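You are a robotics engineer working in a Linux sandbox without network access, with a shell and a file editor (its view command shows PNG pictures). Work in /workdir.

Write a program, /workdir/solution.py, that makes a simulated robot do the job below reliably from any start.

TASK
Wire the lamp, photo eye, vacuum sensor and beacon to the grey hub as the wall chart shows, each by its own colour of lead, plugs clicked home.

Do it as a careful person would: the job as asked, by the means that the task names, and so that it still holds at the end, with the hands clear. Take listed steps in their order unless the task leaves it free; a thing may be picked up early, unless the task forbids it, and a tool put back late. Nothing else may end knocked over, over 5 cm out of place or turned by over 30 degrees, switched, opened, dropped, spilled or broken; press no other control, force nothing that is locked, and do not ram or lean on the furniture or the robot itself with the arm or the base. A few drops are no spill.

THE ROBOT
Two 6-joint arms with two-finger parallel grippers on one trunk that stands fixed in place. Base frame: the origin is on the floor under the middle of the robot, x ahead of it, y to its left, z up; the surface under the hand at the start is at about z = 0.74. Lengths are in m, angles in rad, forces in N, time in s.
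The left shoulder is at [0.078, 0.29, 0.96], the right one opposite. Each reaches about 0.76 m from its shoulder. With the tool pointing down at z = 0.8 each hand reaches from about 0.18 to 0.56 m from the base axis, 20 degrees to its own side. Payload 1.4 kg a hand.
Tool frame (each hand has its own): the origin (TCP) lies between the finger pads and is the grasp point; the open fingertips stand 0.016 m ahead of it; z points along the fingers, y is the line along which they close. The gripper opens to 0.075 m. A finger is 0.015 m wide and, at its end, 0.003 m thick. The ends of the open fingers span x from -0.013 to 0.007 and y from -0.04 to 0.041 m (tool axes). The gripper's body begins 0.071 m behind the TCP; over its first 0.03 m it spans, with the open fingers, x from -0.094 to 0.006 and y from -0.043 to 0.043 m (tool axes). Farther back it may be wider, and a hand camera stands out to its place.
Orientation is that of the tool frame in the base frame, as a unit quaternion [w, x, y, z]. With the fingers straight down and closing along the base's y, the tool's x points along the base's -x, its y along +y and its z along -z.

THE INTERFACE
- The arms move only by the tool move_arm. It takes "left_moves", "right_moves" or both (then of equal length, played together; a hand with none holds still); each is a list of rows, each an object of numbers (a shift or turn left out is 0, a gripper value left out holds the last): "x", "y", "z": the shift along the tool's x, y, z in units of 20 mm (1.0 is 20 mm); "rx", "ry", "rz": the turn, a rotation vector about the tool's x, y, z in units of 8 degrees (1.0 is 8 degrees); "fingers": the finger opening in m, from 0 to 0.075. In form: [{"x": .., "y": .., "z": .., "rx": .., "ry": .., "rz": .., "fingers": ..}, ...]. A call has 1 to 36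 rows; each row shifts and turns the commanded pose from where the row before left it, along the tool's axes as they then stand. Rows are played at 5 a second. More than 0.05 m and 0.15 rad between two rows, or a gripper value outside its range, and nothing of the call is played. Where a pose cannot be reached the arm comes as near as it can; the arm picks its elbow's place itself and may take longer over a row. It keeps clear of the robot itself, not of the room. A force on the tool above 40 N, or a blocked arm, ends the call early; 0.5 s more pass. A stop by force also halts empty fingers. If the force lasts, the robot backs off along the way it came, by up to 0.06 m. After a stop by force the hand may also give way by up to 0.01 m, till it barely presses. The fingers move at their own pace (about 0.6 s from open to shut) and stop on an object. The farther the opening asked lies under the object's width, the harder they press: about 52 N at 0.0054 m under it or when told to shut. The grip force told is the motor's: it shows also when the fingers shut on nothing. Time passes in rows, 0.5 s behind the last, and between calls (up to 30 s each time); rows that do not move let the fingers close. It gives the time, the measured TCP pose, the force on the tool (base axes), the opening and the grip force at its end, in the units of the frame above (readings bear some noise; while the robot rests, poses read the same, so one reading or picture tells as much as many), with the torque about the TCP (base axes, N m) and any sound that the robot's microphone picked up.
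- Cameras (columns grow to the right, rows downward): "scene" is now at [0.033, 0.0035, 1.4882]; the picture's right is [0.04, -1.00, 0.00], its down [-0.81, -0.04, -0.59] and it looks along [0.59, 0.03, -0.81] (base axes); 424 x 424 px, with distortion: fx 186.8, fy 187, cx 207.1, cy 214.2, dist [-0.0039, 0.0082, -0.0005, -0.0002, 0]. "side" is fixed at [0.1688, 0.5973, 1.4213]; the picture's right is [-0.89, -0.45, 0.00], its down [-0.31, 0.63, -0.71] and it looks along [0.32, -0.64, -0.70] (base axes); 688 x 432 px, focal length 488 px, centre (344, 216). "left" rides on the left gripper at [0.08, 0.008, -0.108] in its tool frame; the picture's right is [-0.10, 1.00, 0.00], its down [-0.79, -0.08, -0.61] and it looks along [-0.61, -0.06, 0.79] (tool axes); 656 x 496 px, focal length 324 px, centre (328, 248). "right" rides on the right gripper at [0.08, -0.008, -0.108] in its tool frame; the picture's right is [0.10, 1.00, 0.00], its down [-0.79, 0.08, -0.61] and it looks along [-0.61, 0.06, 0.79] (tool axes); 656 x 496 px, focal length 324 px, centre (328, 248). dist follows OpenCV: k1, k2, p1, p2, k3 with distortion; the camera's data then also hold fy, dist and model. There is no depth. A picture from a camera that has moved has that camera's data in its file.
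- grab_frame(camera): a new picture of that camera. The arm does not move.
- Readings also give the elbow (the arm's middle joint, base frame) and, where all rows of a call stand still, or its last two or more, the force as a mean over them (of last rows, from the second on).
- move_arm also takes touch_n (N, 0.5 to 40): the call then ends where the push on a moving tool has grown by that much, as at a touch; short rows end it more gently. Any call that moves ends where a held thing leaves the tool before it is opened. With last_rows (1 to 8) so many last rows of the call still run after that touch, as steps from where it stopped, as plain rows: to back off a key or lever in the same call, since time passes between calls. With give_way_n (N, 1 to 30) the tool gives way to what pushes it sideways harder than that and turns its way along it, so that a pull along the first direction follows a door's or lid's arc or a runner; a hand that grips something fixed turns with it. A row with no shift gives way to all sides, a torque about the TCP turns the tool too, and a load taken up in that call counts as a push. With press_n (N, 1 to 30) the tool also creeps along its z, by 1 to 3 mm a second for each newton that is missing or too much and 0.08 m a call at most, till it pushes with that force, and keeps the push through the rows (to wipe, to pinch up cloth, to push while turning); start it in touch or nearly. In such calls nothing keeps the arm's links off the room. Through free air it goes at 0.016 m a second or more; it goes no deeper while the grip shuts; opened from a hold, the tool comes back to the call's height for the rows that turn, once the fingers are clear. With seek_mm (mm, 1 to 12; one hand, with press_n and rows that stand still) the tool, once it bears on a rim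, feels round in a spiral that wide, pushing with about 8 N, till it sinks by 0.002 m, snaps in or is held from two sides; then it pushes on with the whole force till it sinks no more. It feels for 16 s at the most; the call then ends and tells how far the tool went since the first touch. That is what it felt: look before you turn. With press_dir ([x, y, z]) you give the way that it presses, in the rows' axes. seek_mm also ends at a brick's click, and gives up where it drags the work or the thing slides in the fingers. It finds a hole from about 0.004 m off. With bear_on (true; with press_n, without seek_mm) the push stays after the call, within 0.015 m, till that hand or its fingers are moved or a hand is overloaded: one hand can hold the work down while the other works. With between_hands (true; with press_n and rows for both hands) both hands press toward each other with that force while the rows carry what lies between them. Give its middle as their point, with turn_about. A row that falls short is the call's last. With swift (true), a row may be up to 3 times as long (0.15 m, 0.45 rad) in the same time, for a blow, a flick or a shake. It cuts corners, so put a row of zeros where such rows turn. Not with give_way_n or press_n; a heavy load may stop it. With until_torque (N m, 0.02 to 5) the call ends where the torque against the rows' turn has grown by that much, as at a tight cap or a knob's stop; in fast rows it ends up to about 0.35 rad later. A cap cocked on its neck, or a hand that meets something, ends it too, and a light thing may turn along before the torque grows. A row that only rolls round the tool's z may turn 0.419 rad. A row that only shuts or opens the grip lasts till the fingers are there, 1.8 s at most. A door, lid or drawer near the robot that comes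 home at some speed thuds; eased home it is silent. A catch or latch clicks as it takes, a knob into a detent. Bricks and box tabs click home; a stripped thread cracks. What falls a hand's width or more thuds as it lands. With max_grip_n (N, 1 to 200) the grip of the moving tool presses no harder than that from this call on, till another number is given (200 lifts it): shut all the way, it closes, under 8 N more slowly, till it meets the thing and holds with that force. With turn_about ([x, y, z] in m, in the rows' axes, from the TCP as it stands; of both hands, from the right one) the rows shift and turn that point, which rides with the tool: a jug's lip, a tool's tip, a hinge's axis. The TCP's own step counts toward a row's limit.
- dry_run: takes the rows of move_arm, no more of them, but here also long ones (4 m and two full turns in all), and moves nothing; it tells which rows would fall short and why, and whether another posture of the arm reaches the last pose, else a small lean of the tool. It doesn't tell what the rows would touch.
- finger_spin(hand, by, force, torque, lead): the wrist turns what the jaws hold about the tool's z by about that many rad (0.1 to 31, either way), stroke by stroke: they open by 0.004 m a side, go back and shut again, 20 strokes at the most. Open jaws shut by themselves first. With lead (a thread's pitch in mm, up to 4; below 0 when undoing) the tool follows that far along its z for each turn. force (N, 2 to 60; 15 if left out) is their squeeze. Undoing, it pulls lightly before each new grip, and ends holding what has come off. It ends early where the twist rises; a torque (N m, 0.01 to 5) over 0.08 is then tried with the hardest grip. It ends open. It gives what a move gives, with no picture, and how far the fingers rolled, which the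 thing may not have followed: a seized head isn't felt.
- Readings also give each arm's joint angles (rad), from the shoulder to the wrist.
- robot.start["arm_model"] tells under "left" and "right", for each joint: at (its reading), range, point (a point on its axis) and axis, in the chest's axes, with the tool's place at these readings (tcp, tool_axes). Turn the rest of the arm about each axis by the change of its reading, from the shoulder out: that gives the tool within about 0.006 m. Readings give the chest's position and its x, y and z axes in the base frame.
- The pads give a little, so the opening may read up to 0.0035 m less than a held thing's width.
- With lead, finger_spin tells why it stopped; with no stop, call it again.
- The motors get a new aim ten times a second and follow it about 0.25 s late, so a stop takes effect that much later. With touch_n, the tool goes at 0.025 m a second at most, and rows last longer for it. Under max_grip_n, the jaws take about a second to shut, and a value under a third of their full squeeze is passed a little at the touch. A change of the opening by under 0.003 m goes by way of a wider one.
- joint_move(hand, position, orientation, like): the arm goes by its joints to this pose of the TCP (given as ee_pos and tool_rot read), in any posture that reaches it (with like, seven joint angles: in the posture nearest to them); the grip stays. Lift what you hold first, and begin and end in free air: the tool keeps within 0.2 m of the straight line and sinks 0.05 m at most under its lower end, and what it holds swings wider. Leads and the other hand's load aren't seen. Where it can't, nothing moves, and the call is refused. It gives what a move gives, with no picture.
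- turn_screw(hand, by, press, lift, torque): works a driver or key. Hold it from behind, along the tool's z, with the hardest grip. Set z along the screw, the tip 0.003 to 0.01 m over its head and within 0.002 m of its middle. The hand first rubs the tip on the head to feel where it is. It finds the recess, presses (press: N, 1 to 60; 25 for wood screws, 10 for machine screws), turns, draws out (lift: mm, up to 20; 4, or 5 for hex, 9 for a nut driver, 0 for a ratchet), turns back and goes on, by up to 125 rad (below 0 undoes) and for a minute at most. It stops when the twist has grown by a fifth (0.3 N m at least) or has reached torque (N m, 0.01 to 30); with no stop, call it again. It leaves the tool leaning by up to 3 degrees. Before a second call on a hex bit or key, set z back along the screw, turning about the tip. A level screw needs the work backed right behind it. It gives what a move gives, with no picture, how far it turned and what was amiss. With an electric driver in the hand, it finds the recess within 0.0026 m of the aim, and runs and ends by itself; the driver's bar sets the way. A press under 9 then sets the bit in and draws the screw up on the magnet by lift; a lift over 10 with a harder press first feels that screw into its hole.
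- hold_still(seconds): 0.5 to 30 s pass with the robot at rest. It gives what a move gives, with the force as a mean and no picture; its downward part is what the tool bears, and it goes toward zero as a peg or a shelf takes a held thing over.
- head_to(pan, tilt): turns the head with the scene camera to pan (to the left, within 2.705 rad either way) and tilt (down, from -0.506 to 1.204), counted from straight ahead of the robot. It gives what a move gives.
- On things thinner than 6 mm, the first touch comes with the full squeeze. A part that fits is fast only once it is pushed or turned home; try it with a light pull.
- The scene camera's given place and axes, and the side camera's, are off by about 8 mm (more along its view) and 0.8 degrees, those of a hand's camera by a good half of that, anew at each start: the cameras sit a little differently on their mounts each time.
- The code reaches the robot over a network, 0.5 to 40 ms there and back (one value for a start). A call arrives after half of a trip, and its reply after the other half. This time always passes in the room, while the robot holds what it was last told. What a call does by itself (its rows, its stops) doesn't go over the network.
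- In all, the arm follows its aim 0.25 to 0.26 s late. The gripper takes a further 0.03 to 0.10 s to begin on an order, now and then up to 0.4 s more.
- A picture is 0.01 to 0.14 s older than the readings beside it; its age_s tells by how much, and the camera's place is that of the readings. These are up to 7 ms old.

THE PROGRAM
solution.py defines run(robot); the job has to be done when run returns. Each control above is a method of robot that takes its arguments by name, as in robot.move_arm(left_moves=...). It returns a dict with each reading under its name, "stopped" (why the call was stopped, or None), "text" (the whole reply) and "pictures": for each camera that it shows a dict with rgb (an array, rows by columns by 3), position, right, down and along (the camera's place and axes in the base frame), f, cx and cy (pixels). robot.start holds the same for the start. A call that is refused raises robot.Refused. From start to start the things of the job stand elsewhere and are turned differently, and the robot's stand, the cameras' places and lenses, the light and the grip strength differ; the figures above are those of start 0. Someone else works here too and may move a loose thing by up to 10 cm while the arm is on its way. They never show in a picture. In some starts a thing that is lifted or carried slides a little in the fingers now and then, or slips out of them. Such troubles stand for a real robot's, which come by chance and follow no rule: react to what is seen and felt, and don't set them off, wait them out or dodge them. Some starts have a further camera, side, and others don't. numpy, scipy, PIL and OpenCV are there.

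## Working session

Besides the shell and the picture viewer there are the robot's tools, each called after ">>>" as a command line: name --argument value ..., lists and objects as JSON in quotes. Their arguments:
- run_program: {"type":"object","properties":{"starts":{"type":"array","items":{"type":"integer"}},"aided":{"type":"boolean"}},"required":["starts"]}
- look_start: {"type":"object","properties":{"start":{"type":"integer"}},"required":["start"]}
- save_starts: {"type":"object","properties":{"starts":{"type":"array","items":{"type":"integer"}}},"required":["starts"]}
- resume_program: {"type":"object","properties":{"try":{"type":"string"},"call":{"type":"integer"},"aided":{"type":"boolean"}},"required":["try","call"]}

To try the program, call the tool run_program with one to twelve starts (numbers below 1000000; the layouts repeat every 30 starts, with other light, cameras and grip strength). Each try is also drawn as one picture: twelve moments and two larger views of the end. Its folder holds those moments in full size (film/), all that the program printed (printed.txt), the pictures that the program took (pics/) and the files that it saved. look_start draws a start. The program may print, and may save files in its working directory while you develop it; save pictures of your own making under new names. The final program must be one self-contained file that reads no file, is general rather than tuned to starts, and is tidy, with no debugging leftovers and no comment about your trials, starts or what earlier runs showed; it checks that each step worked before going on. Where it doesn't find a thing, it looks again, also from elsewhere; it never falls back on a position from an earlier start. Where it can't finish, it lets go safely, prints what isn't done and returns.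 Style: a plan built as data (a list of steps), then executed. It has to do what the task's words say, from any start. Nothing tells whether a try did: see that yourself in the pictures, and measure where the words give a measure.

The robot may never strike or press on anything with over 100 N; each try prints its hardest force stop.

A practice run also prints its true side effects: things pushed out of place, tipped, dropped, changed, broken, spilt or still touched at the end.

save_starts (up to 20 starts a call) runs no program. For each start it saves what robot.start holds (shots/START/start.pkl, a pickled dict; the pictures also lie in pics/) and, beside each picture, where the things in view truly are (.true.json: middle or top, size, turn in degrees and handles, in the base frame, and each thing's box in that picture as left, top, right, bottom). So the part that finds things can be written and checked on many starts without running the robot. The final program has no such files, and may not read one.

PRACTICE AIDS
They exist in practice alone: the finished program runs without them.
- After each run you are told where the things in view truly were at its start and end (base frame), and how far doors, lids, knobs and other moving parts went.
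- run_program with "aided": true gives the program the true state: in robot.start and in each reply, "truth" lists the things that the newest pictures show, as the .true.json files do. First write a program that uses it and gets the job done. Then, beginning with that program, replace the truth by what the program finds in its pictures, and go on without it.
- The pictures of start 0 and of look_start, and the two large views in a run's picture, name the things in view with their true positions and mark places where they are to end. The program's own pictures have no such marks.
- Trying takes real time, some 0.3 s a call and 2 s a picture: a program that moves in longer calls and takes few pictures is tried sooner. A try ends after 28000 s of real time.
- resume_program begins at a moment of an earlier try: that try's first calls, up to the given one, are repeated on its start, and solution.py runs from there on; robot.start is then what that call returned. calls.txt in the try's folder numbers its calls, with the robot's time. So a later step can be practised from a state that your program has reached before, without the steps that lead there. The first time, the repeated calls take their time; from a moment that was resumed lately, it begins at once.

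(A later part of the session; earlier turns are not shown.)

```bash
cd /workdir; cat src/d_arm.py src/e_job.py
```

```text
# ---------------------------------------------------------------- the arms

STIFFNESS = np.array([75.0, 75.0, 75.0, 20.0, 20.0, 8.0])
FRICTION = np.array([0.002, 0.008, 0.004, 0.002, 0.002, 0.003])
ROW_SHIFT, ROW_TURN, MOST_ROWS = 0.02, np.radians(8), 36
GRIP_RANGE = (0.0105, 0.015)
CLEAR_SIGHT = unit(np.array([-0.33, 0.0, 0.944]))


class Arm:
    """One arm. Poses and joint angles are true ones unless they are called readings or aims."""

    def __init__(self, robot, hand, bench):
        self.robot, self.hand, self.bench = robot, hand, bench
        self.calibration = bench.calibration
        self.reply = robot.start
        self.aim, self.astray = self.reading(), False
        self.wound = np.zeros(6)
        self.other = None
        self.held = self.gripped = None
        self.setbacks, self.dice = 0, np.random.default_rng(0)

    def reading(self):
        w, x, y, z = self.reply[f"{self.hand}_tool_rot"]
        return np.array(self.reply[f"{self.hand}_ee_pos"]), Rotation.from_quat([x, y, z, w]).as_matrix()

    @property
    def width(self):
        return self.reply[f"{self.hand}_width"]

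    @property
    def force(self):
        return np.array(self.reply.get(f"{self.hand}_mean force", self.reply[f"{self.hand}_force"]))

    @property
    def lag(self):
        return norm(self.aim[0] - self.reading()[0])

    @property
    def pose(self):
        return self.calibration.poses(self.hand, inverse(self.hand, *self.reading()), self.calibration.state)[0]

    @property
    def joints(self):
        return self.joints_for(*self.pose)

    def joints_for(self, p, R):
        return inverse(self.hand, p - R @ self.calibration.tool_shift(self.hand), R)

    def readings_at(self, q):
        return q - self.calibration.joint_error(self.hand, q)

    def aim_for(self, q):
        return forward(self.hand, self.readings_at(q))

    def sprung(self, readings, push, point):
        """The joint aims with which the joints' springs push down at a point that is given in tool axes."""
        p, R, points, axes = chain(self.hand, readings)
        torque = np.cross(axes, (p + R @ point)[..., None, :] - points) @ (-push * UP)
        return np.clip(readings + torque / STIFFNESS, JOINT_LOW, JOINT_HIGH)

    def margin(self, q):
        offsets = self.calibration.state[Calibration.PART[self.hand]][:6]
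        return np.minimum(joint_margin(q), joint_margin(q - offsets))

    def effort(self, q):
        """A cost for postures: the way there, joints near their limits, a straight elbow, and variety after setbacks."""
        margin = self.margin(q)
        cost = 0.15 * norm(q - self.joints) + 3 * np.maximum(0.25 - margin, 0) + 3 * np.maximum(0.9 - q[..., 2], 0)
        return np.where(margin > 0.07, cost + 0.3 * min(self.setbacks, 4) * self.dice.random(cost.shape), np.inf)

    def room(self, q, width, travelling=False):
        """The gap between each ball of the arm and what stands round it."""
        return self.bench.distance(arm_balls(self.hand, q, width), travelling) - BALL_RADII

    def travel_gap(self, q, width):
        mine, theirs = arm_balls(self.hand, q, width), arm_balls(self.other.hand, self.other.joints, self.other.width)
        return np.minimum(self.bench.distance(mine, True) - BALL_RADII, gaps_between(mine, theirs)).min(-1)

    def listen(self, reply):
        for line in re.findall("^heard.*", reply["text"], re.MULTILINE):
            self.bench.heard.update(re.findall("snap|pop", line))
        return reply

    def play(self, aims, width=None, rest=0):
        """Send the tool through these aims, one to a row."""
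        aims = [self.aim, *aims]
        aims += aims[-1:] * rest
        for first in range(0, len(aims) - 1, MOST_ROWS):
            p, R = map(np.array, zip(*aims[first:first + MOST_ROWS + 1]))
            back = np.swapaxes(R[:-1], 1, 2)
            steps = np.c_[apply(back, np.diff(p, axis=0)) / ROW_SHIFT, rotvec(back @ R[1:]) / ROW_TURN].round(9)
            rows = [dict(zip(("x", "y", "z", "rx", "ry", "rz"), step)) for step in steps.tolist()]
            if width is not None:
                rows[0]["fingers"] = float(width)
            try:
                self.reply = self.other.reply = self.listen(self.robot.move_arm(**{f"{self.hand}_moves": rows}))
            except self.robot.Refused as refusal:
                raise Setback(str(refusal)) from refusal
            if self.reply["stopped"]:
                self.aim, self.astray = self.reading(), True
                raise Setback(self.reply["stopped"])
            if short := re.search(r"row (\d+):.*?short by ([\d.]+) m", self.reply["text"]):
                row = int(short[1])
                self.aim, self.astray = (p[row] - float(short[2]) * unit(p[row] - p[row - 1]), R[row]), True
                raise OutOfReach(f"the {self.hand} arm cannot go on")
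            self.aim = p[-1], R[-1]
            for step in np.diff(inverse(self.hand, p, R), axis=0):
                self.wound = np.clip(self.wound + step, -FRICTION, FRICTION)

    def anchor(self):
        """Rows are relative, and the robot drops what it cannot reach of them; so agree on the aim afresh."""
        if not self.astray:
            return
        aim, told = self.reading(), [list(self.reply[f"{self.hand}_{name}"]) for name in ("ee_pos", "tool_rot", "joint angles")]
        with suppress(self.robot.Refused):
            reply = self.robot.joint_move(hand=self.hand, position=told[0], orientation=told[1], like=told[2])
            self.reply = self.other.reply = self.listen(reply)
            self.aim, self.astray, self.wound = aim, False, np.zeros(6)
        if self.lag > 0.02 and norm(self.force) < 6:
            self.aim = self.reading()

    def follow(self, path, step, width=None, rest=0):
        """Play a dense path of aims in rows no longer than `step`."""
        p, R = path
        turns = norm(rotvec(np.swapaxes(R[:-1], 1, 2) @ R[1:]))
        swings = abs(np.diff(inverse(self.hand, p, R), axis=0)).max(-1)
        length = np.cumsum(np.maximum.reduce([norm(np.diff(p, axis=0)) / step, turns / 0.12, swings / (4 * step + 0.03)]))
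        marks = np.linspace(0, length[-1], int(length[-1]) + 2)[1:-1]
        self.play([(p[i], R[i]) for i in [*np.searchsorted(length, marks) + 1, -1]], width, rest)

    def aim_at(self, p, R, step=0.012, width=None, rest=0):
        share = np.linspace(0, 1, 300)[:, None]
        before, axes = self.aim
        self.follow((before + share * (p - before), axes @ turn(share * rotvec(axes.T @ R))), step, width, rest)

    def slide(self, p, R, step=0.012, width=None, rest=0):
        """Move the tool in a straight line."""
        self.aim_at(*self.aim_for(self.joints_for(p, R)), step, width, rest)

    def sweep(self, poses):
        self.play([self.aim_for(self.joints_for(*pose)) for pose in poses])

    def shift(self, offset, step=0.012, rest=0):
        self.aim_at(self.aim[0] + offset, self.aim[1], step, rest=rest)

    def draw(self, poses, most_lag):
        """Slide through these poses until the hand is held back sideways, and tell how many it has got to."""
        for count, pose in enumerate(poses):
            self.slide(*pose)
            if norm((self.aim[0] - self.reading()[0]) * [1, 1, 0.5]) > most_lag:
                return count
        return len(poses)

    def settle(self, p, R, tolerance, way, slack, steps=6):
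        """Lead the aim on until the soft joints have brought the tool to this pose, within `slack` along the way."""
        wanted, axes = self.aim_for(self.joints_for(p, R))
        force = self.force
        for _ in range(steps):
            at, turned = self.reading()
            miss, twist = wanted - at, rotvec(axes @ turned.T)
            miss -= way * (miss @ way if abs(miss @ way) < slack else np.copysign(slack / 2, miss @ way))
            if norm(miss) < tolerance and norm(twist) < 0.025:
                return
            step = inverse(self.hand, at + miss, turn(0.8 * twist) @ turned) - inverse(self.hand, at, turned)
            unwinding = np.where(abs(step) > 0.002, np.copysign(FRICTION, step) - self.wound, 0)
            gain = 1.0 if norm(miss) > 0.006 else 0.85
            self.aim_at(*forward(self.hand, inverse(self.hand, *self.aim) + gain * step + unwinding), 0.008)
            if self.lag > 0.025 or norm(self.force - force) > 18:
                self.aim_at(*self.reading())
                raise Setback(f"the {self.hand} hand is held back")

    def route(self, goal, width):
        """A path of joint angles that keeps clear: straight for the tool or the joints, bent aside if need be."""
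        start = self.joints
        need = min(0.02, self.travel_gap(np.array([start, goal]), width).min() - 0.003)

        def path(straight, bend, count):
            share = np.linspace(0, 1, count)[:, None]
            p, R = forward(self.hand, start + share * (goal - start))
            p = p + straight * (p[0] + share * (p[-1] - p[0]) - p)
            return inverse(self.hand, p + np.minimum(1, 2 * np.sin(np.pi * share)) * bend, R)

        lowest = (arm_balls(self.hand, path(1, 0, 6)[1:-1], width)[..., 2] - BALL_RADII).min()
        lift = np.clip(OVER_LEADS - lowest, 0, min(0.06, 0.15 * norm(goal - start)))
        bends = np.transpose(grid([0, 0.05, -0.05, 0.11], [0, 0.08, -0.08], sorted({0, lift, 0.03, 0.07, 0.13})))
        least_margin = min(0.05, self.margin(np.array([start, goal])).min() - 0.01)
        for bend, straight in itertools.product(bends[np.argsort(norm(bends - lift * UP))], (1, 0.5, 0)):
            q = path(straight, bend, 40)
            if self.margin(q).min() > least_margin and self.travel_gap(q, width).min() > need:
                return path(straight, bend, 900)
        raise Setback(f"no clear way for the {self.hand} arm")

    def travel(self, goal, width=None, rest=1):
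        self.anchor()
        p, R = self.aim_for(self.route(goal, max(self.width, width or 0)))
        fade = np.linspace(1, 0, len(p))[:, None]
        path = p + fade * (self.aim[0] - p[0]), turn(fade * rotvec(self.aim[1] @ R[0].T)) @ R
        self.follow(path, 0.025 if self.held else 0.038, width, rest)
        if self.lag > 0.025:
            self.follow((path[0][::-1], path[1][::-1]), 0.025, rest=2)
            self.astray = True
            raise Setback(f"the {self.hand} hand is held back")

    def grip(self, width):
        self.play([], width, rest=3)

    def take(self, plug):
        """Close on a plug that is at this pose, and tell whether the fingers hold just that."""
        local = plug.seen_from(*self.pose)
        self.grip(0)
        if GRIP_RANGE[0] < self.width < GRIP_RANGE[1]:
            self.held = self.gripped = Plug(plug.colour, local.centre * [1, 0, 1], unit(local.axis * [1, 0, 1]))
        return self.held is not None

    def check_held(self, view):
        """Measure how the plug sits between the fingers: about as it was gripped, unless it has clearly slid."""
        if self.width < GRIP_RANGE[0]:
            raise Setback("the plug has left the fingers")
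        p, R = view.tool
        slide, sink, tip = grid(np.arange(-9, 10) * 0.0015, np.arange(-4, 5) * 0.0015, np.arange(-8, 9) * 0.08)
        tipped = turn(np.outer(tip, [0, 1, 0]))
        axes = tipped @ self.gripped.axis
        centres = PAD + tipped @ (self.gripped.centre - PAD) + slide[:, None] * axes + sink[:, None] * np.cross(axes, [0, 1, 0])
        scores = plug_scores(view, self.held.colour, p + centres @ R.T, axes @ R.T, 0.0011)
        scores -= 5 * abs(slide) + 15 * abs(sink) + 0.3 * abs(tip)
        near, far = (Plug(self.held.colour, centres[k], axes[k]).moved(p, R)
                     for k in (np.argmax(scores - (tip != 0) - (abs(slide) > 0.005)), scores.argmax()))
        plug, share = fit_plug(view, near, self.gripped.moved(p, R), R, [0.0015, 0.0003, 0.0015], [0.02, 0.006, 0.02])
        if share < 0.85:
            slid, better = fit_plug(view, far, far, R, [0.0015, 0.0003, 0.0015], [0.08, 0.006, 0.08])
            end_on = slid.axis @ unit(slid.centre - view.place) > 0.975
            needed = 0.5 if share < 0.28 else 1 if end_on else 0.7 if share < 0.5 else 0.88
            if better > max(share + 0.15, needed):
                plug, share, self.gripped = slid, better, slid.seen_from(p, R)
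        if share > 0.5:
            self.held = plug.seen_from(p, R)

    def park(self, lift=0):
        place = np.array([0.28 + lift / 2, -0.35 * SIDE[self.hand], 0.98 + lift])
        goal = inverse(self.hand, place, turn([0, -6 * lift, 0]) @ FINGERS_DOWN)
        if norm(goal - self.joints) > 0.2:
            self.travel(goal, rest=0)

    def exert(self, push, point):
        self.astray = True
        with suppress(OutOfReach):
            self.aim_at(*forward(self.hand, self.sprung(inverse(self.hand, *self.reading()), push, point)), 0.007, rest=2)

    def rub(self, p, R, reach, point):
        """Lead the tool round this pose in a spiral at its present height, pushing down lightly."""
        share = np.r_[0, 0, np.linspace(0.25, 1, 32), 0, 0]
        places = p * [1, 1, 0] + self.pose[0][2] * UP + reach * share[:, None] * heading(9 * np.pi * share)
        aims = list(zip(*forward(self.hand, self.sprung(self.readings_at(self.joints_for(places, R)), 5, point))))
        with suppress(OutOfReach):
            self.aim_at(*aims[0])
            self.play(aims)

    def picture(self):
        return self.listen(self.robot.grab_frame(camera=self.hand))["pictures"][self.hand]

    def look(self, learn=False):
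        """Take a picture; with `learn`, the rings in it first improve the calibration."""
        picture, calibration = self.picture(), self.calibration
        place, axes = nominal_mount(self.hand)
        R = picture_axes(picture) @ axes.T
        q = inverse(self.hand, picture["position"] - R @ place, R)
        tool, camera = calibration.poses(self.hand, q, calibration.state)
        view = View(picture, *camera)
        view.hide_hand(*tool, self.width)

        def add(rings):
            calibration.add(self.hand, q, view.focal, rings)
            view.tool, (view.place, view.axes) = calibration.poses(self.hand, q, calibration.state)

        if learn and self.sighting_count() < 5:
            if not (rings := calibration.match(self.hand, q, view)):
                return view
            add(rings)
            calibration.sightings.pop()
        if learn:
            found = [find_ring(view, socket, 0.008) for socket in calibration.sockets.values()]
            if rings := {k: view.project(ring) - view.middle for k, ring in enumerate(found) if ring is not None}:
                add(rings)
        return view

    def sighting_count(self):
        return sum(sighting[0] == self.hand for sighting in self.calibration.sightings)

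    def viewpoints(self, target, distances, leans):
        """Postures in the clear from which the camera sees the target, and how far each leans."""
        distance, lean, toward, roll = grid(distances, leans, np.arange(8) * np.pi / 4, np.arange(12) * np.pi / 6)
< truncated lines 295-326 >
...ees from the fingers' direction to the plug's, toward the camera, and what each costs.
PASSING_ANGLES = {-105: 0, -90: 0.1, -120: 0.25, 111: 0.45, 125: 1.3}
SHIFTING_ANGLES = {-55: 0.4, -70: 0.1, -90: 0, -120: 0.2, 60: 0.4, 90: 0.1, 115: 0.5}
PINCHING_ANGLES = {-70: 0.5, -90: 0, -110: 0.5, 70: 0.5, 90: 0, 110: 0.5}
SEATING_ANGLES = {0: 0, -8: 0.3, 15: 1.0, -15: 0.8, -28: 1.7, -40: 2.2}
# A lead keeps the bend that it lay in. Its loop falls toward the wall if the plugs are turned so as to open that bend.
SPLAYS = {"first": 1.9, "wide": 1.3, "narrow": -1.9}


@dataclass
class TableGrasp:
    """A way to have the fingers round a lying plug."""
    cost: float
    arm: Arm
    plug: Plug
    along: float
    opening: float
    angle: float
    roll: float

    def pose(self):
        yaw = np.arctan2(self.plug.axis[1], self.plug.axis[0])
        R = grasp_axes(heading(yaw), closing_line(yaw, heading(yaw), self.roll + np.pi * (self.angle > 0)), self.angle)
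        centre = np.minimum(self.plug.centre, [np.inf, np.inf, TABLE + BODY_RADIUS + 0.001])
        return centre + self.along * heading(yaw) - R @ PAD, R


def spare_room(gaps, balls, centre, growth):
    """The least gap, after an allowance that grows with the distance from the work."""
    return (gaps - growth * np.clip(norm(balls - centre) - 0.02, 0, 0.2)).min(-1)


def closing_line(yaw, axis, roll):
    level = np.cross(UP, heading(yaw))
    return level * np.cos(roll)[..., None] + np.cross(axis, level) * np.sin(roll)[..., None]


def held_angle(plug):
    return np.arctan2(plug.axis[0], plug.axis[2])


def held_along(plug):
    return (PAD - plug.centre) @ plug.axis


def plug_in_hand(colour, angle, along):
    axis = np.array([np.sin(angle), 0, np.cos(angle)])
    return Plug(colour, PAD - along * axis, axis)


def lifted(p, R):
    back = p - 0.025 * R[..., 2]
    return back + UP * np.maximum(TRAVEL_FLOOR + 0.035 - back[..., 2:], 0.02)


def table_grasp(arm, plug, along, angles, opening=PICK_OPENING):
    """The cheapest grasp at one place along a lying plug."""
    angle, roll = np.radians(grid(list(angles), [0, 8, -8, 16, -16, 24, -24, 32, -32]))
    p, R = TableGrasp(0, arm, plug, along, opening, angle, roll).pose()
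    q = arm.joints_for(p, R)
    cost = np.maximum(arm.effort(q), arm.effort(arm.joints_for(lifted(p, R), R))) + 8 * roll ** 2
    cost += np.repeat(list(angles.values()), len(angle) // len(angles))
    balls = arm_balls(arm.hand, q, opening)
    over_table = np.where(BALL_RADII > 0.006, balls[..., 2] - TABLE, 1)
    gaps = [arm.bench.distance(balls) - 0.002, arm.bench.lying_distance(balls, plug.centre), over_table]
    spare = spare_room(np.minimum.reduce(gaps) - BALL_RADII, balls, plug.centre + along * plug.axis, 0.06)
    cost += np.where(spare > -0.0035, 300 * np.maximum(0.003 - spare, 0), np.inf)
    best = cost.argmin()
    return TableGrasp(cost[best], arm, plug, along, opening, angle[best], roll[best])


def clutter(bench, plug, along, opening=PICK_OPENING):
    """The share of the ground between a plug and the outsides of the open fingers that leads cover."""
    out = np.arange(0.008, opening / 2 + 0.005, 0.001)
    s, across = grid(np.linspace(-0.007, 0.007, 8), np.r_[-out, out])
    points = plug.centre + np.outer(along + s, plug.axis) + np.outer(across, np.cross(UP, plug.axis))
    others = bench.covered(points, [colour for colour in COLOURS if colour != plug.colour])
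    return np.mean(others | bench.covered(points, [plug.colour]) & (abs(across) > 0.011))


def turn_wanted(arm, q, name):
    """How far the plug that the arm holds in this socket is still to be turned about the vertical.

    A lead leaves the hand toward the camera. Its splay counts from the robot's side, away from the other socket.
    """
    bench = arm.bench
    splay = SPLAYS["first" if bench.partner(name) not in bench.plugged else "narrow" if bench.narrow(name) else "wide"]
    x, base = forward(arm.hand, q)[1][..., 0], SIDE[arm.hand] * q[..., 0]
    return np.pi + np.sign(bench.span(name)[1]) * splay - base - (np.arctan2(x[..., 1], x[..., 0]) - base) % (2 * np.pi)


def seating_pose(arm, held, name):
    """The cheapest turn of the hand about the plug in this socket: cost and tool axes."""
    bench, socket = arm.bench, arm.bench.sockets[name]
    upright = Rotation.align_vectors([-UP], [held.axis])[0].as_matrix()
    R = turn(np.outer(np.arange(72) * np.pi / 36, UP)) @ upright
    p = socket + SEATED * UP - R @ held.centre
    q, above = arm.joints_for(p, R), arm.joints_for(p + 0.06 * UP, R)
    cost = np.maximum(arm.effort(q), arm.effort(above)) - 0.1 * norm(q - arm.joints)
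    if bench.cramped:
        awry = abs(turn_wanted(arm, q, name))
        cost += np.interp(awry, [0, 0.35, 0.9, 2, 6], [0, 0.25, 0.7 if bench.narrow(name) else 1.8, 2.5, 5])
    else:
        cost += 0.1 * R[:, 0, 0]
    spare = np.minimum.reduce([spare_room(arm.room(at, RELEASE_OPENING), arm_balls(arm.hand, at, RELEASE_OPENING), socket, 0.06)
                               for at in (q, above)])
    cost += np.where(spare > 0.002, 100 * np.maximum(0.01 - spare, 0), np.inf)
    # A push is an aim far below the hand, and the robot takes no aim that lies in its own body.
    pushing = arm_balls(arm.hand, arm.sprung(arm.readings_at(q), PUSHES[1], held.centre), SHUT)
    cost += np.clip(70 * (BALL_RADII + 0.003 - box_distance(pushing, *PLATFORM)).max(-1), 0, 2)
    return cost.min(), R[cost.argmin()]


def plan_stroke(arm, way):
    """Tool poses a tenth of a radian apart that turn the held plug about the vertical, and which is the present one."""
    p, R = arm.pose
    centre, turns = p + R @ arm.held.centre, turn(np.outer(way * np.arange(-8, 9) / 10, UP))
    places, axes = centre + turns @ (p - centre), turns @ R
    q = arm.joints_for(places, axes)
    spare = spare_room(arm.room(q, RELEASE_OPENING), arm_balls(arm.hand, q, RELEASE_OPENING), centre, 0.06)
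    free = (arm.margin(q) > 0.05) & (spare > min(0.002, spare[8] - 0.001))
    back, on = (np.cumprod(side).sum() for side in (free[7::-1], free[9:]))
    return list(zip(places, axes))[8 - back:9 + on], back


def seating_costs(arm, sockets):
    """For each angle at which the arm could hold a plug to seat it in one of the sockets, the cost."""
    costs = {angle: cost + min(seating_pose(arm, plug_in_hand(None, np.radians(angle), REAR_GRIP), name)[0] + extra
                               for name, extra in sockets.items()) for angle, cost in SEATING_ANGLES.items()}
    return {angle: cost for angle, cost in costs.items() if np.isfinite(cost)}


def passing_costs(arms, sockets):
    """For each giver and angle at which it could hold a plug, the extra cost of getting it seated by the other hand."""
    def misfit(giving, taking):
        return np.inf if giving > 0 and (taking > 0 or giving + taking < 110) else 0.025 * abs(abs(giving) + taking - 108)

    table = []
    for giver in arms:
        seating = seating_costs(giver.other, sockets).items()
        table.append([cost + min((onward + misfit(angle, other) for other, onward in seating), default=np.inf)
                      for angle, cost in PASSING_ANGLES.items()])
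    return {giver: dict(zip(PASSING_ANGLES, costs - np.min(table, initial=10))) for giver, costs in zip(arms, table)}


def with_turning(costs, giver, plug):
    """Plugs are passed on pointing to the giver's side; turning one that way drags its lead about, or even twists it."""
    turning = np.arccos(np.clip(plug.axis @ heading(np.radians(-70 * SIDE[giver.hand])), -1, 1))
    return {angle: cost + 0.4 * turning + 2 * (angle > 0) * max(turning - 1.3, 0) for angle, cost in costs.items()}


def taking_way(p, R):
    """The taker comes down on the lead from above, then forward along it."""
    return [p - 0.05 * R[..., 2] + 0.05 * UP, p - 0.04 * R[..., 2] + 0.006 * UP, p - 0.022 * R[..., 2], p]


def plan_passing(giver, sockets):
    """The giver's posture, and the taker's place along the plug, angle and line of closing; None if there is no way.

    The giver stays steep, so that the lead cannot come to lie on it.
    """
    bench, taker, held = giver.bench, giver.other, giver.held
    now, angles = held.moved(*giver.pose), seating_costs(taker, sockets)
    along = min(REAR_GRIP, held_along(held) - GRIP_SPACING - 0.002 * (held_angle(held) > 0))
    if not angles or along < -0.009:
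        return None
    behind, y, z, yaw, dip = grid([0.02, 0.07, 0.12, 0.17], np.linspace(-0.16, 0.16, 5), [0.89, 0.92, 0.95],
                                  np.radians(np.arange(0, 360, 15)), np.radians([0, 10, 20, 30, 40]))
    place, axis = np.c_[bench.hub[0] + behind, y, z], heading(yaw) * np.cos(dip)[:, None] - np.outer(np.sin(dip), UP)
    rolls = np.radians(np.arange(-45, 46, 15)) + np.pi * (held_angle(held) > 0)
    R = grasp_axes(axis[:, None], closing_line(yaw[:, None], axis[:, None], rolls), held_angle(held))
    giving, leaving = (giver.joints_for(place[:, None] - R @ (held.centre + back * UP), R) for back in (0, WITHDRAWAL))
    giving_cost = giver.effort(giving) + np.where(R[..., 2, 2] < -0.62, 1.5 * R[..., 2, 2], np.inf)
    giving_cost += (3 * norm((place - now.centre)[:, :2]) + 5 * abs(z - 0.925) + 6 * np.maximum(0.11 - behind, 0)
                    + 0.3 * np.arccos(np.clip(heading(yaw) @ now.axis, -1, 1)))[:, None]
    good = np.isfinite(giving_cost).any(1) & bench.within_reach(held.colour, place, axis)
    place, axis, yaw, giving, leaving, giving_cost = (values[good] for values in (place, axis, yaw, giving, leaving, giving_cost))
    tilt, angle = np.radians(grid([0, 15, -15, 30, -30, 180, 165, 195, 150, 210], list(angles)))
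    R = grasp_axes(axis[:, None], closing_line(yaw[:, None], axis[:, None], tilt), angle)
    way = [taker.joints_for(p, R) for p in taking_way((place + along * axis)[:, None] - R @ PAD, R)]
    taking_cost = np.maximum(taker.effort(way[0]), taker.effort(way[-1])) + 1.5 * R[..., 2, 2] + 1.5 * np.sin(tilt) ** 2
    taking_cost += np.tile(list(angles.values()), len(tilt) // len(angles)) + (1 if bench.cramped else -0.25) * R[..., 2, 0]
    taking_cost += 4 * abs(np.sin(tilt)) * (R[..., 2, 0] > 0.85)
    cost = giving_cost[:, :, None] + taking_cost[:, None] + 2 * (angle > 0) * (held_angle(held) > 0)
    choices = np.argwhere(np.isfinite(cost))
    choices = choices[np.argsort(cost[tuple(choices.T)])]
    stages = [(giving, SHUT, way[-1], SHUT), *((q, RELEASE_OPENING, way[-1], SHUT) for q in (giving, leaving)),
              *((giving, SHUT, q, TAKE_OPENING) for q in way[::-1])]
    for batch in np.array_split(choices[:40000], 100):
        for offering, giver_width, taking, taker_width in stages:
            k, g, t = batch.T
            mine, theirs = arm_balls(giver.hand, offering[k, g], giver_width), arm_balls(taker.hand, taking[k, t], taker_width)
            room = np.minimum(bench.distance(mine, True), bench.distance(theirs, True)) - BALL_RADII
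            batch = batch[(spare_room(gaps_between(mine, theirs), mine, place[k, None], 0.12) > 0.0025) & (room.min(-1) > 0.012)]
        for k, g, t in batch:
            return giving[k, g], along, angle[t], R[k, t, :, 1]
    return None


def plan_laying(arm, sockets, tries):
    """Where to lay the held plug so that it is easy to pick up for passing on, even if its lead pushes it astray."""
    bench, now = arm.bench, arm.held.moved(*arm.pose)
    givers = passing_costs((arm, arm.other), sockets)
    angle = np.degrees(held_angle(arm.held))
    angles = {np.copysign(np.clip(abs(angle), 58, 125), angle): 0}
    options, caution = [], min(1 + tries / 2, 3)
    for x, y, yaw in zip(*grid([0.08, 0.12, 0.16], np.linspace(-0.2, 0.2, 9), np.arange(12) * np.pi / 6)):
        plug = Plug(now.colour, np.array([bench.hub[0] + x, y, TABLE + BODY_RADIUS]), heading(yaw))
        grasp = table_grasp(arm, plug, held_along(arm.held), angles)
        if np.isfinite(grasp.cost) and bench.within_reach(plug.colour, plug.centre, plug.axis):
            grasp.cost += 3 * norm(plug.centre - now.centre) + 0.5 * np.arccos(np.clip(plug.axis @ now.axis, -1, 1))
            grasp.cost += 12 * max((now.centre - plug.centre) @ now.axis, 0)
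            grasp.cost += crowding(bench, plug.centre + 0.01 * plug.axis, plug.colour)
            strayed = Plug(plug.colour, plug.centre + [0.02 * caution, 0, 0], unit(plug.axis + [0.15 * caution, 0, 0]))
            grasp.cost += caution * min(8, *(table_grasp(giver, strayed, FRONT_GRIP, with_turning(costs, giver, plug)).cost
                                             for giver, costs in givers.items()))
            options.append(grasp)
    return min(options, key=lambda grasp: grasp.cost, default=None)


def plan_hanging(arm, socket):
    """The postures that hoist a lead by one plug and lower the other plug onto an open place of the table."""
    bench = arm.bench
    places = np.transpose(grid(bench.hub[0] + np.r_[0.1, 0.14], socket[1] + np.r_[-0.18, -0.12, 0.12, 0.18], [TABLE]))
    yaw, dip = grid(np.arange(-4, 5) * np.pi / 8, [-0.3, 0, 0.3])
    R = turn(np.outer(yaw, UP)) @ turn(np.outer(dip - np.pi / 2, [0, 1, 0])) @ FINGERS_DOWN
    hangers = np.array([0 * places + socket + 0.5 * UP, places + 0.55 * UP, places + 0.3 * UP])
    q = arm.joints_for(hangers[:, :, None] + 0.07 * R[:, :, 2], R)
    cost = np.where(arm.travel_gap(q, SHUT) > 0.02, arm.effort(q), np.inf).sum(0)
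    cost += np.array([[crowding(bench, place, arm.held.colour) + 4 * abs(place[1])] for place in places])
    k, j = np.unravel_index(cost.argmin(), cost.shape)
    return q[:, k, j] if np.isfinite(cost[k, j]) else []


def plan_swinging(arm, pinch, socket):
    """The cost and the tool poses for turning a pinched lead round its plug, away from the robot."""
    share = np.linspace(0, 1, 13)[:, None, None]
    first, way, lean = grid(np.r_[-0.4, 0, 0.4, 2.74, 3.14, 3.54], [1, -1], [0, 0.2, -0.2])
    bearing = np.arctan2(*(pinch - socket)[1::-1])
    yaws = share * (way * (-way * bearing % (2 * np.pi)))[:, None] * UP
    swings = turn(yaws.reshape(-1, 3)).reshape(*yaws.shape, 3)
    R = turn(np.outer(lean, [0, 1, 0])) @ swings @ turn(np.outer(first, UP)) @ FINGERS_DOWN
    rise = np.sin(np.pi * share)
    p = socket + swings @ (pinch - socket) * (1 - rise * [0.3, 0.3, 0]) + 0.012 * rise * UP
    q, above = arm.joints_for(p, R), arm.joints_for(p + 0.07 * UP, R)
    free = np.cumprod((np.minimum(arm.margin(q), arm.margin(above)) > 0.07) & (arm.room(q, 0.02).min(-1) > 0), 0)
    cost = 0.2 * abs(np.sin(first)) + abs(lean) - 0.3 * free.sum(0) + 0.1 * norm(q[0] - arm.joints)
    cost = np.where(free[6], cost, np.inf)
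    best = cost.argmin()
    return cost[best], arm, list(zip(p[:, best], R[:, best]))[:free[:, best].sum()]


def crowding(bench, place, colour):
    """A cost for the other leads round and above a place on the table."""
    around = place + np.arange(0.004, 0.04, 0.004)[:, None, None] * CIRCLE
    return 15 * bench.covered(around, [other for other in COLOURS if other != colour]).mean() + OVERHANG_COST * bench.overhang(place)
```

```bash
cd /workdir; sed -n 1,330p src/f_job.py
```

```text
# ---------------------------------------------------------------- the job

PORTS, DEVICES = ("X1", "X2", "X3", "X4"), ("lamp", "eye", "vacuum", "beacon")
SURVEY_VIEWS = 10
MOST_STEPS, MOST_SETBACKS, MOST_GRASPS, MOST_STROKES, MOST_TIDYINGS, MOST_SECONDS = 45, 8, 10, 6, 6, 4000
SHIFTING_COST, DRAGGING_COST = 4.3, 8.8


class Wiring:
    def __init__(self, robot):
        self.bench = Bench()
        self.arms = [Arm(robot, hand, self.bench) for hand in SIDE]
        self.arms[0].other, self.arms[1].other = self.arms[::-1]
        self.last_known = {}
        self.tried = []

    @property
    def holder(self):
        return next((arm for arm in self.arms if arm.held), None)

    def arm(self, hand):
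        return self.arms[list(SIDE).index(hand)]

    def missing(self):
        return [(colour, name) for colour, ends in self.bench.chart.items() for name in ends if name not in self.bench.plugged]

    # ---- getting to know the bench

    def find_row(self):
        for x, arm in itertools.product((0.33, 0.26, 0.4, 0.3, 0.36), self.arms):
            if arm.sighting_count() == 0:
                known = bool(self.bench.calibration.sightings)
                with suppress(Setback):
                    arm.look_at(self.bench.hub * [known, 1, 1] + [x - 0.33 * known, -0.07 * SIDE[arm.hand], 0], 0.29)
        if not all(arm.sighting_count() for arm in self.arms):
            raise Setback("the row of sockets is not found")

    def calibrate(self, hand):
        """Find the camera's mount over the bare table, then the arm's errors from unlike views of the row."""
        arm = self.arm(hand)
        arm.other.park()
        best = 0
        for across in (0.22, 0.1, 0.3):
            above = np.array([min(self.bench.hub[0] + 0.1, 0.47), self.bench.hub[1] - across * SIDE[hand], 0.88])
            with suppress(Setback):
                arm.travel(arm.joints_for(above, FINGERS_DOWN))
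            shots = []
            for width in (0.012, 0.04, OPEN):
                arm.grip(width)
                shots.append((arm.picture(), arm.width))
            mount, share = fit_mount(hand, shots)
            if share > best:
                best, self.bench.calibration.mounts[hand] = share, mount
            if best > 0.6:
                break
        target = self.bench.hub + [0.02, -0.04 * SIDE[hand], 0]
        visited = [arm.joints]
        while arm.sighting_count() < SURVEY_VIEWS:
            if len(visited) > 3 * SURVEY_VIEWS:
                raise Setback(f"the {hand} camera does not make out the sockets")
            q, _ = arm.viewpoints(target, [0.22, 0.29], [0.15, 0.45, 0.8])
            novelty = norm(q[:, None] - np.array(visited)).min(1)
            visited.append(q[np.argmax(novelty - 0.45 * norm(q - arm.joints))])
            with suppress(Setback):
                arm.travel(visited[-1])
                self.bench.note(arm.look(learn=True))

    def read_chart(self):
        middle = np.array([self.bench.hub[0] + WALL_BEHIND, self.bench.hub[1], 0.93])
        labels = {colour: [] for colour in COLOURS}
        for rises, arm, k in itertools.product(((0.05, -0.07), (0, -0.11), (0.1, -0.04)), self.arms, (0, 1)):
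            with suppress(Setback):
                arm.other.park()
                q, _ = arm.viewpoints(middle + rises[k] * UP, [0.32, 0.38], [0.9, 1.1, 1.3])
                R = forward(arm.hand, q)[1]
                arm.travel(q[np.argmin(arm.effort(q) - 2 * (R @ CLEAR_SIGHT)[:, 0] + 2 * abs(R[:, 2, 1]))], OPEN)
                view = arm.look()
                for colour in COLOURS:
                    labels[colour] += chart_labels(view, middle, colour)
            if all(labels.values()):
                ports, devices = (read_words([[pair[end] for pair in pairs] for pairs in labels.values()], words)
                                  for end, words in enumerate((PORTS, DEVICES)))
                if ports and devices:
                    self.bench.chart = dict(zip(COLOURS, zip(ports, devices)))
                    return
        raise Setback("the wall chart cannot be read")

    def look_down_on(self, place, distance=0.26):
        """A view of a place by the hand that gets the better one."""
        def cost(arm):
            with suppress(Setback):
                return arm.best_viewpoint(place, distance)[0]
            return np.inf

        for arm in sorted(self.arms, key=cost):
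            with suppress(Setback):
                return arm.look_at(place, distance)
        raise Setback("neither camera can get a view")

    def inspect(self):
        """Look whether a socket that was filled shows its hole again."""
        bench = self.bench
        unseen = [name for name in ROW if name in bench.plugged]
        while unseen:
            view = self.look_down_on(bench.sockets[unseen.pop(0)] - [0, 0.06, 0])
            spots = ring_spots(view)
            for name, colour in list(bench.plugged.items()):
                socket = bench.sockets[name]
                if (norm(view.on_level(spots, socket[2]) - socket) < 0.008).any():
                    bench.note_unplugged(name)
                    self.last_known[colour] = socket
                if name in unseen and (name not in bench.plugged or stands_at(view, colour, socket)):
                    unseen.remove(name)

    # ---- picking a plug up

    def search(self, colour):
        """Look for loose plugs of a colour that lie flat: where they last were, then all over the table."""
        hub = self.bench.hub * [1, 1, 0] + TABLE * UP
        places = [self.last_known[colour] * [1, 1, 0] + TABLE * UP] if colour in self.last_known else []
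        places += [plug.centre for plug in self.bench.lying if plug.colour == colour]
        scan = [hub + [x, y, 0] for x in (0.03, 0.2) for y in (0, 0.17, -0.17, 0.34, -0.34)]
        scan = [place for place in scan if all(norm(place - self.bench.sockets[name]) < LOOP_LENGTH
                                               for name, lead in self.bench.plugged.items() if lead == colour)]
        places += sorted(scan, key=lambda place: norm(place - (places or [hub])[0]))
        suspects = 0
        while places:
            with suppress(Setback):
                view = self.look_down_on(places.pop(0))
                if plugs := [plug for plug in self.bench.note(view) if plug.colour == colour]:
                    return plugs
                if suspects < 3 and len(thick := self.bench.plug_places(view, colour)) > 2:
                    self.last_known[colour] = thick[norm(thick - np.median(thick, 0)).argmin()]
                    places.insert(0, self.last_known[colour] + [0.05 * suspects, 0, 0])
                    suspects += 1
        return []

    def doubt(self, grasp):
        """A cost for grasps like those that were tried before."""
        return sum(1 + (old.arm is grasp.arm) + (old.along == grasp.along) for old in self.tried
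                   if norm(old.plug.centre - grasp.plug.centre) < 0.012)

    def pick(self, colour, sockets):
        plugs, options = self.search(colour), []
        for arm, passing in passing_costs(self.arms, sockets).items():
            for plug, (opening, tight) in itertools.product(plugs, ((PICK_OPENING, 0), (0.021, 0.5))):
                # The other plug is dragged along with this one, and must not end up against the row.
                tight += sum(35 * np.clip(self.bench.hub[0] + 0.1 - other.centre[0], 0, 0.06) for other in plugs
                             if other.centre[0] < plug.centre[0])
                tight += OVERHANG_COST * self.bench.overhang(plug.centre + 0.01 * plug.axis) * (len(self.tried) < 3)
                ways = [(along, with_turning(passing, arm, plug), extra) for along, extra in ((FRONT_GRIP, 0), (0.0145, 0.6))]
                for along, angles, extra in ways + [(along, SHIFTING_ANGLES, SHIFTING_COST) for along in (0.003, -0.006)]:
                    grasp = table_grasp(arm, plug, along, angles, opening)
                    grasp.cost += extra + tight + 10 * clutter(self.bench, plug, along, opening) + self.doubt(grasp)
                    options.append(grasp)
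        grasp = min(options, key=lambda option: option.cost, default=None)
        if grasp:
            self.last_known[colour] = grasp.plug.centre
        if not grasp or grasp.cost > DRAGGING_COST:
            return self.drag(colour)
        self.tried.append(grasp)
        arm, (p, R) = grasp.arm, grasp.pose()

        def look_again(view, place_spread):
            plug, share = track_plug(view, grasp.plug, 0.012, 0.2, place_spread, LYING_SPREADS[1])
            if share < 0.45:
                raise Setback(f"the {colour} plug is no longer where it was")
            grasp.plug = plug
            return grasp.pose()

        spread = LYING_SPREADS[0]
        if grasp.angle > 0 or abs(grasp.roll) > 0.2:
            p, R = look_again(arm.look_at(grasp.plug.centre, 0.22, R), spread)
            spread = [0.001, 0.001, 0.004]
        self.hover(grasp)
        p, R = look_again(arm.look(), spread)
        self.descend(grasp)
        if not arm.take(grasp.plug):
            raise Setback(f"the fingers did not close on the {colour} plug alone")
        self.bench.lying = [plug for plug in self.bench.lying if norm(plug.centre - grasp.plug.centre) > 0.01]
        arm.slide(lifted(p, R), R, 0.015, rest=1)
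        return arm.check_held(arm.look())

    @staticmethod
    def hover(grasp):
        arm, (p, R) = grasp.arm, grasp.pose()
        arm.other.park()
        arm.travel(arm.joints_for(lifted(p, R), R), grasp.opening, rest=0)
        arm.slide(p - 0.025 * R[:, 2], R, 0.02, rest=1)

    @staticmethod
    def descend(grasp):
        arm, (p, R) = grasp.arm, grasp.pose()
        arm.settle(p - 0.02 * R[:, 2], R, 0.002, R[:, 2], 0.007)
        arm.settle(p + 0.0055 * UP, R, 0.0013, UP, 0.002)
        arm.settle(p + 0.0005 * UP, R, 0.001, UP, 0.001, steps=1)
        while arm.pose[0][2] - p[2] > 0.003 and arm.lag < 0.014:
            arm.shift(-0.005 * UP)
        if norm(arm.pose[0] - p) > 0.006 + 0.007 * abs(grasp.roll):
            raise Setback("the fingers have come down on something")

    def drag(self, colour):
        """Pinch the lead near a loose plug that cannot be picked up as it lies, and draw it into the open."""
        bench = self.bench
        end = self.last_known.get(colour, bench.hub) * [1, 1, 0] + TABLE * UP
        view = self.look_down_on(np.array([np.clip(end[0], bench.hub[0] + 0.04, 0.58), end[1], TABLE]))
        plugs = [plug for plug in bench.note(view) if plug.colour == colour]
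        places, directions = find_cable(view, colour)
        pieces = [Plug(colour, places[k], directions[k]) for k in np.flatnonzero(bench.in_the_open(view, places))]
        pieces += [Plug(colour, plug.centre - 0.026 * plug.axis - 0.002 * UP, plug.axis) for plug in plugs]
        options = []
        for piece, arm, (opening, tight) in itertools.product(pieces, self.arms, ((0.022, 0), (PINCH_OPENING, 0.6))):
            grasp = table_grasp(arm, piece, 0, PINCHING_ANGLES, opening)
            grasp.cost += tight + 40 * norm(piece.centre - end) + OVERHANG_COST * bench.overhang(piece.centre) + self.doubt(grasp)
            options.append(grasp)
        grasp = min(options, key=lambda option: option.cost, default=None)
        if not grasp or not np.isfinite(grasp.cost):
            self.tried.clear()
            raise Setback(f"the {colour} lead offers no hold")
        self.tried.append(grasp)
        arm, (p, R) = grasp.arm, grasp.pose()
        goals = np.transpose(grid(bench.hub[0] + np.arange(0.08, 0.2, 0.02), np.arange(-0.3, 0.31, 0.03), [TABLE]))
        costs = arm.effort(arm.joints_for(p + goals - end, R)) + 4 * abs(goals[:, 1]) + 10 * abs(norm(goals - end) - 0.08)
        costs += 100 * np.maximum(0.01 - arm.room(arm.joints_for(p + goals - end, R), PICK_OPENING).min(-1), 0)
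        costs += 6 * abs(goals[:, 0] - min(bench.hub[0] + 0.14, 0.5)) + [crowding(bench, goal, colour) for goal in goals]
        way = goals[costs.argmin()] - end
        self.hover(grasp)
        self.descend(grasp)
        arm.grip(0)
        high = p + np.clip(norm(grasp.plug.centre - end), 0.05, 0.1) * UP
        share = arm.draw([(place, R) for place in np.linspace(high, high + way, 5)], 0.013) / 5
        arm.slide(arm.pose[0] * [1, 1, 0] + (p[2] + 0.006) * UP, R)
        self.last_known[colour] = end + share * way
        self.let_go(arm)

    def put_down(self, arm, sockets):
        if grasp := plan_laying(arm, sockets, len(self.tried)):
            p, R = grasp.pose()
            arm.other.park()
            arm.travel(arm.joints_for(lifted(p, R), R), rest=0)
            ends = p + (arm.held.centre + np.outer([-0.02, PIN_END], arm.held.axis)) @ R.T
            arm.slide(p + max(TABLE + 0.003 - ends[:, 2].min(), 0) * UP, R, rest=1)
        self.let_go(arm)

    def let_go(self, arm):
        if arm.held:
            self.last_known[arm.held.colour] = arm.pose[0]
        arm.held = None
        if arm.width < RELEASE_OPENING - 0.004:
            arm.grip(RELEASE_OPENING)
        p, R = arm.pose
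        arm.slide(p - 0.025 * R[:, 2], R)
        arm.slide(lifted(p + 0.03 * UP, R), R, 0.02)

    # ---- passing it to the other hand

    def pass_over(self, giver, posture, along, angle, closing):
        taker, planned = giver.other, giver.held

        def taking_pose(plug):
            R = grasp_axes(plug.axis, unit(closing - plug.axis * (plug.axis @ closing)), angle)
            return plug.centre + along * plug.axis - R @ PAD, R

        taker.park()
        giver.travel(posture)
        giver.check_held(giver.look(learn=True))
        if norm(giver.held.centre - planned.centre) > 0.004 or giver.held.axis @ planned.axis < 0.985:
            raise Setback("the plug has slid in the fingers")
        p, R = taking_pose(giver.held.moved(*giver.pose))
        above, behind, close, _ = taking_way(p, R)
        taker.travel(taker.joints_for(above, R), TAKE_OPENING, rest=0)
        try:
            taker.slide(behind, R, 0.02)
            best, plug = 0, None
            for aside in (0, 1, -1):
                taker.slide(close + 0.009 * aside * R[:, 1], R @ turn([0.14 * aside, 0, 0]), rest=1)
                found, share = find_offered(taker.look(), giver.held.moved(*giver.pose))
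                if share > best:
                    best, plug = share, found
                if best > 0.78:
                    break
            if best < 0.45 or giver.width < GRIP_RANGE[0]:
                raise Setback(f"the {taker.hand} camera does not make out the offered plug")
            p, R = taking_pose(plug)
            taker.settle(p - 0.014 * R[:, 2], R, 0.003, R[:, 2], 0.006)
            taker.settle(p, R, 0.0011, R[:, 1], 0.001)
            if not taker.take(plug) and taker.width > GRIP_RANGE[1]:
                taker.grip(TAKE_OPENING)
                taker.settle(p - 0.004 * plug.axis, R, 0.0011, R[:, 1], 0.001)
                taker.take(plug.moved(-0.002 * plug.axis, np.eye(3)))
            if not taker.held:
                raise Setback(f"the {taker.hand} fingers did not close on the plug alone")
        except Setback:
            taker.grip(TAKE_OPENING)
            taker.slide(behind, R)
            taker.slide(above, R, 0.02)
            raise
        giver.held = None
        giver.grip(RELEASE_OPENING)
        p, R = giver.pose
        giver.slide(p - WITHDRAWAL * R[:, 2], R, 0.015)
        giver.park()

    # ---- seating it

    def seat(self, arm, name, R):
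        bench = self.bench

        def over(place, height):
            axes = Rotation.align_vectors([-UP], [R @ arm.held.axis])[0].as_matrix() @ R
            return place + (PIN_END + height) * UP - axes @ arm.held.centre, axes

        def look():
            view = arm.look(learn=True)
            arm.check_held(view)
            if (R @ arm.held.axis)[2] > -0.98:
                raise Setback("the plug has turned in the fingers")
            return find_ring(view, bench.sockets[name], 0.008)

        arm.other.park()
        above = [arm.joints_for(*over(bench.sockets[name], height)) for height in (0.1, 0.075, 0.05)]
        arm.travel(next((q for q in above if arm.margin(q) > 0.07), above[-1]), rest=0)
        arm.slide(*over(bench.sockets[name], 0.04), 0.016)
        sight = unit(R @ (arm.held.centre - nominal_mount(arm.hand)[0]))
        aside = unit(R[:, 0] * [1, 1, 0]) * (-0.02 if sight[2] < -0.93 else 0)
        for offset in (aside, 0.018 * R[:, 1], -0.018 * R[:, 1]):
            arm.slide(*over(bench.sockets[name] + offset, 0.02), 0.016, rest=1)
            if (ring := look()) is not None:
```

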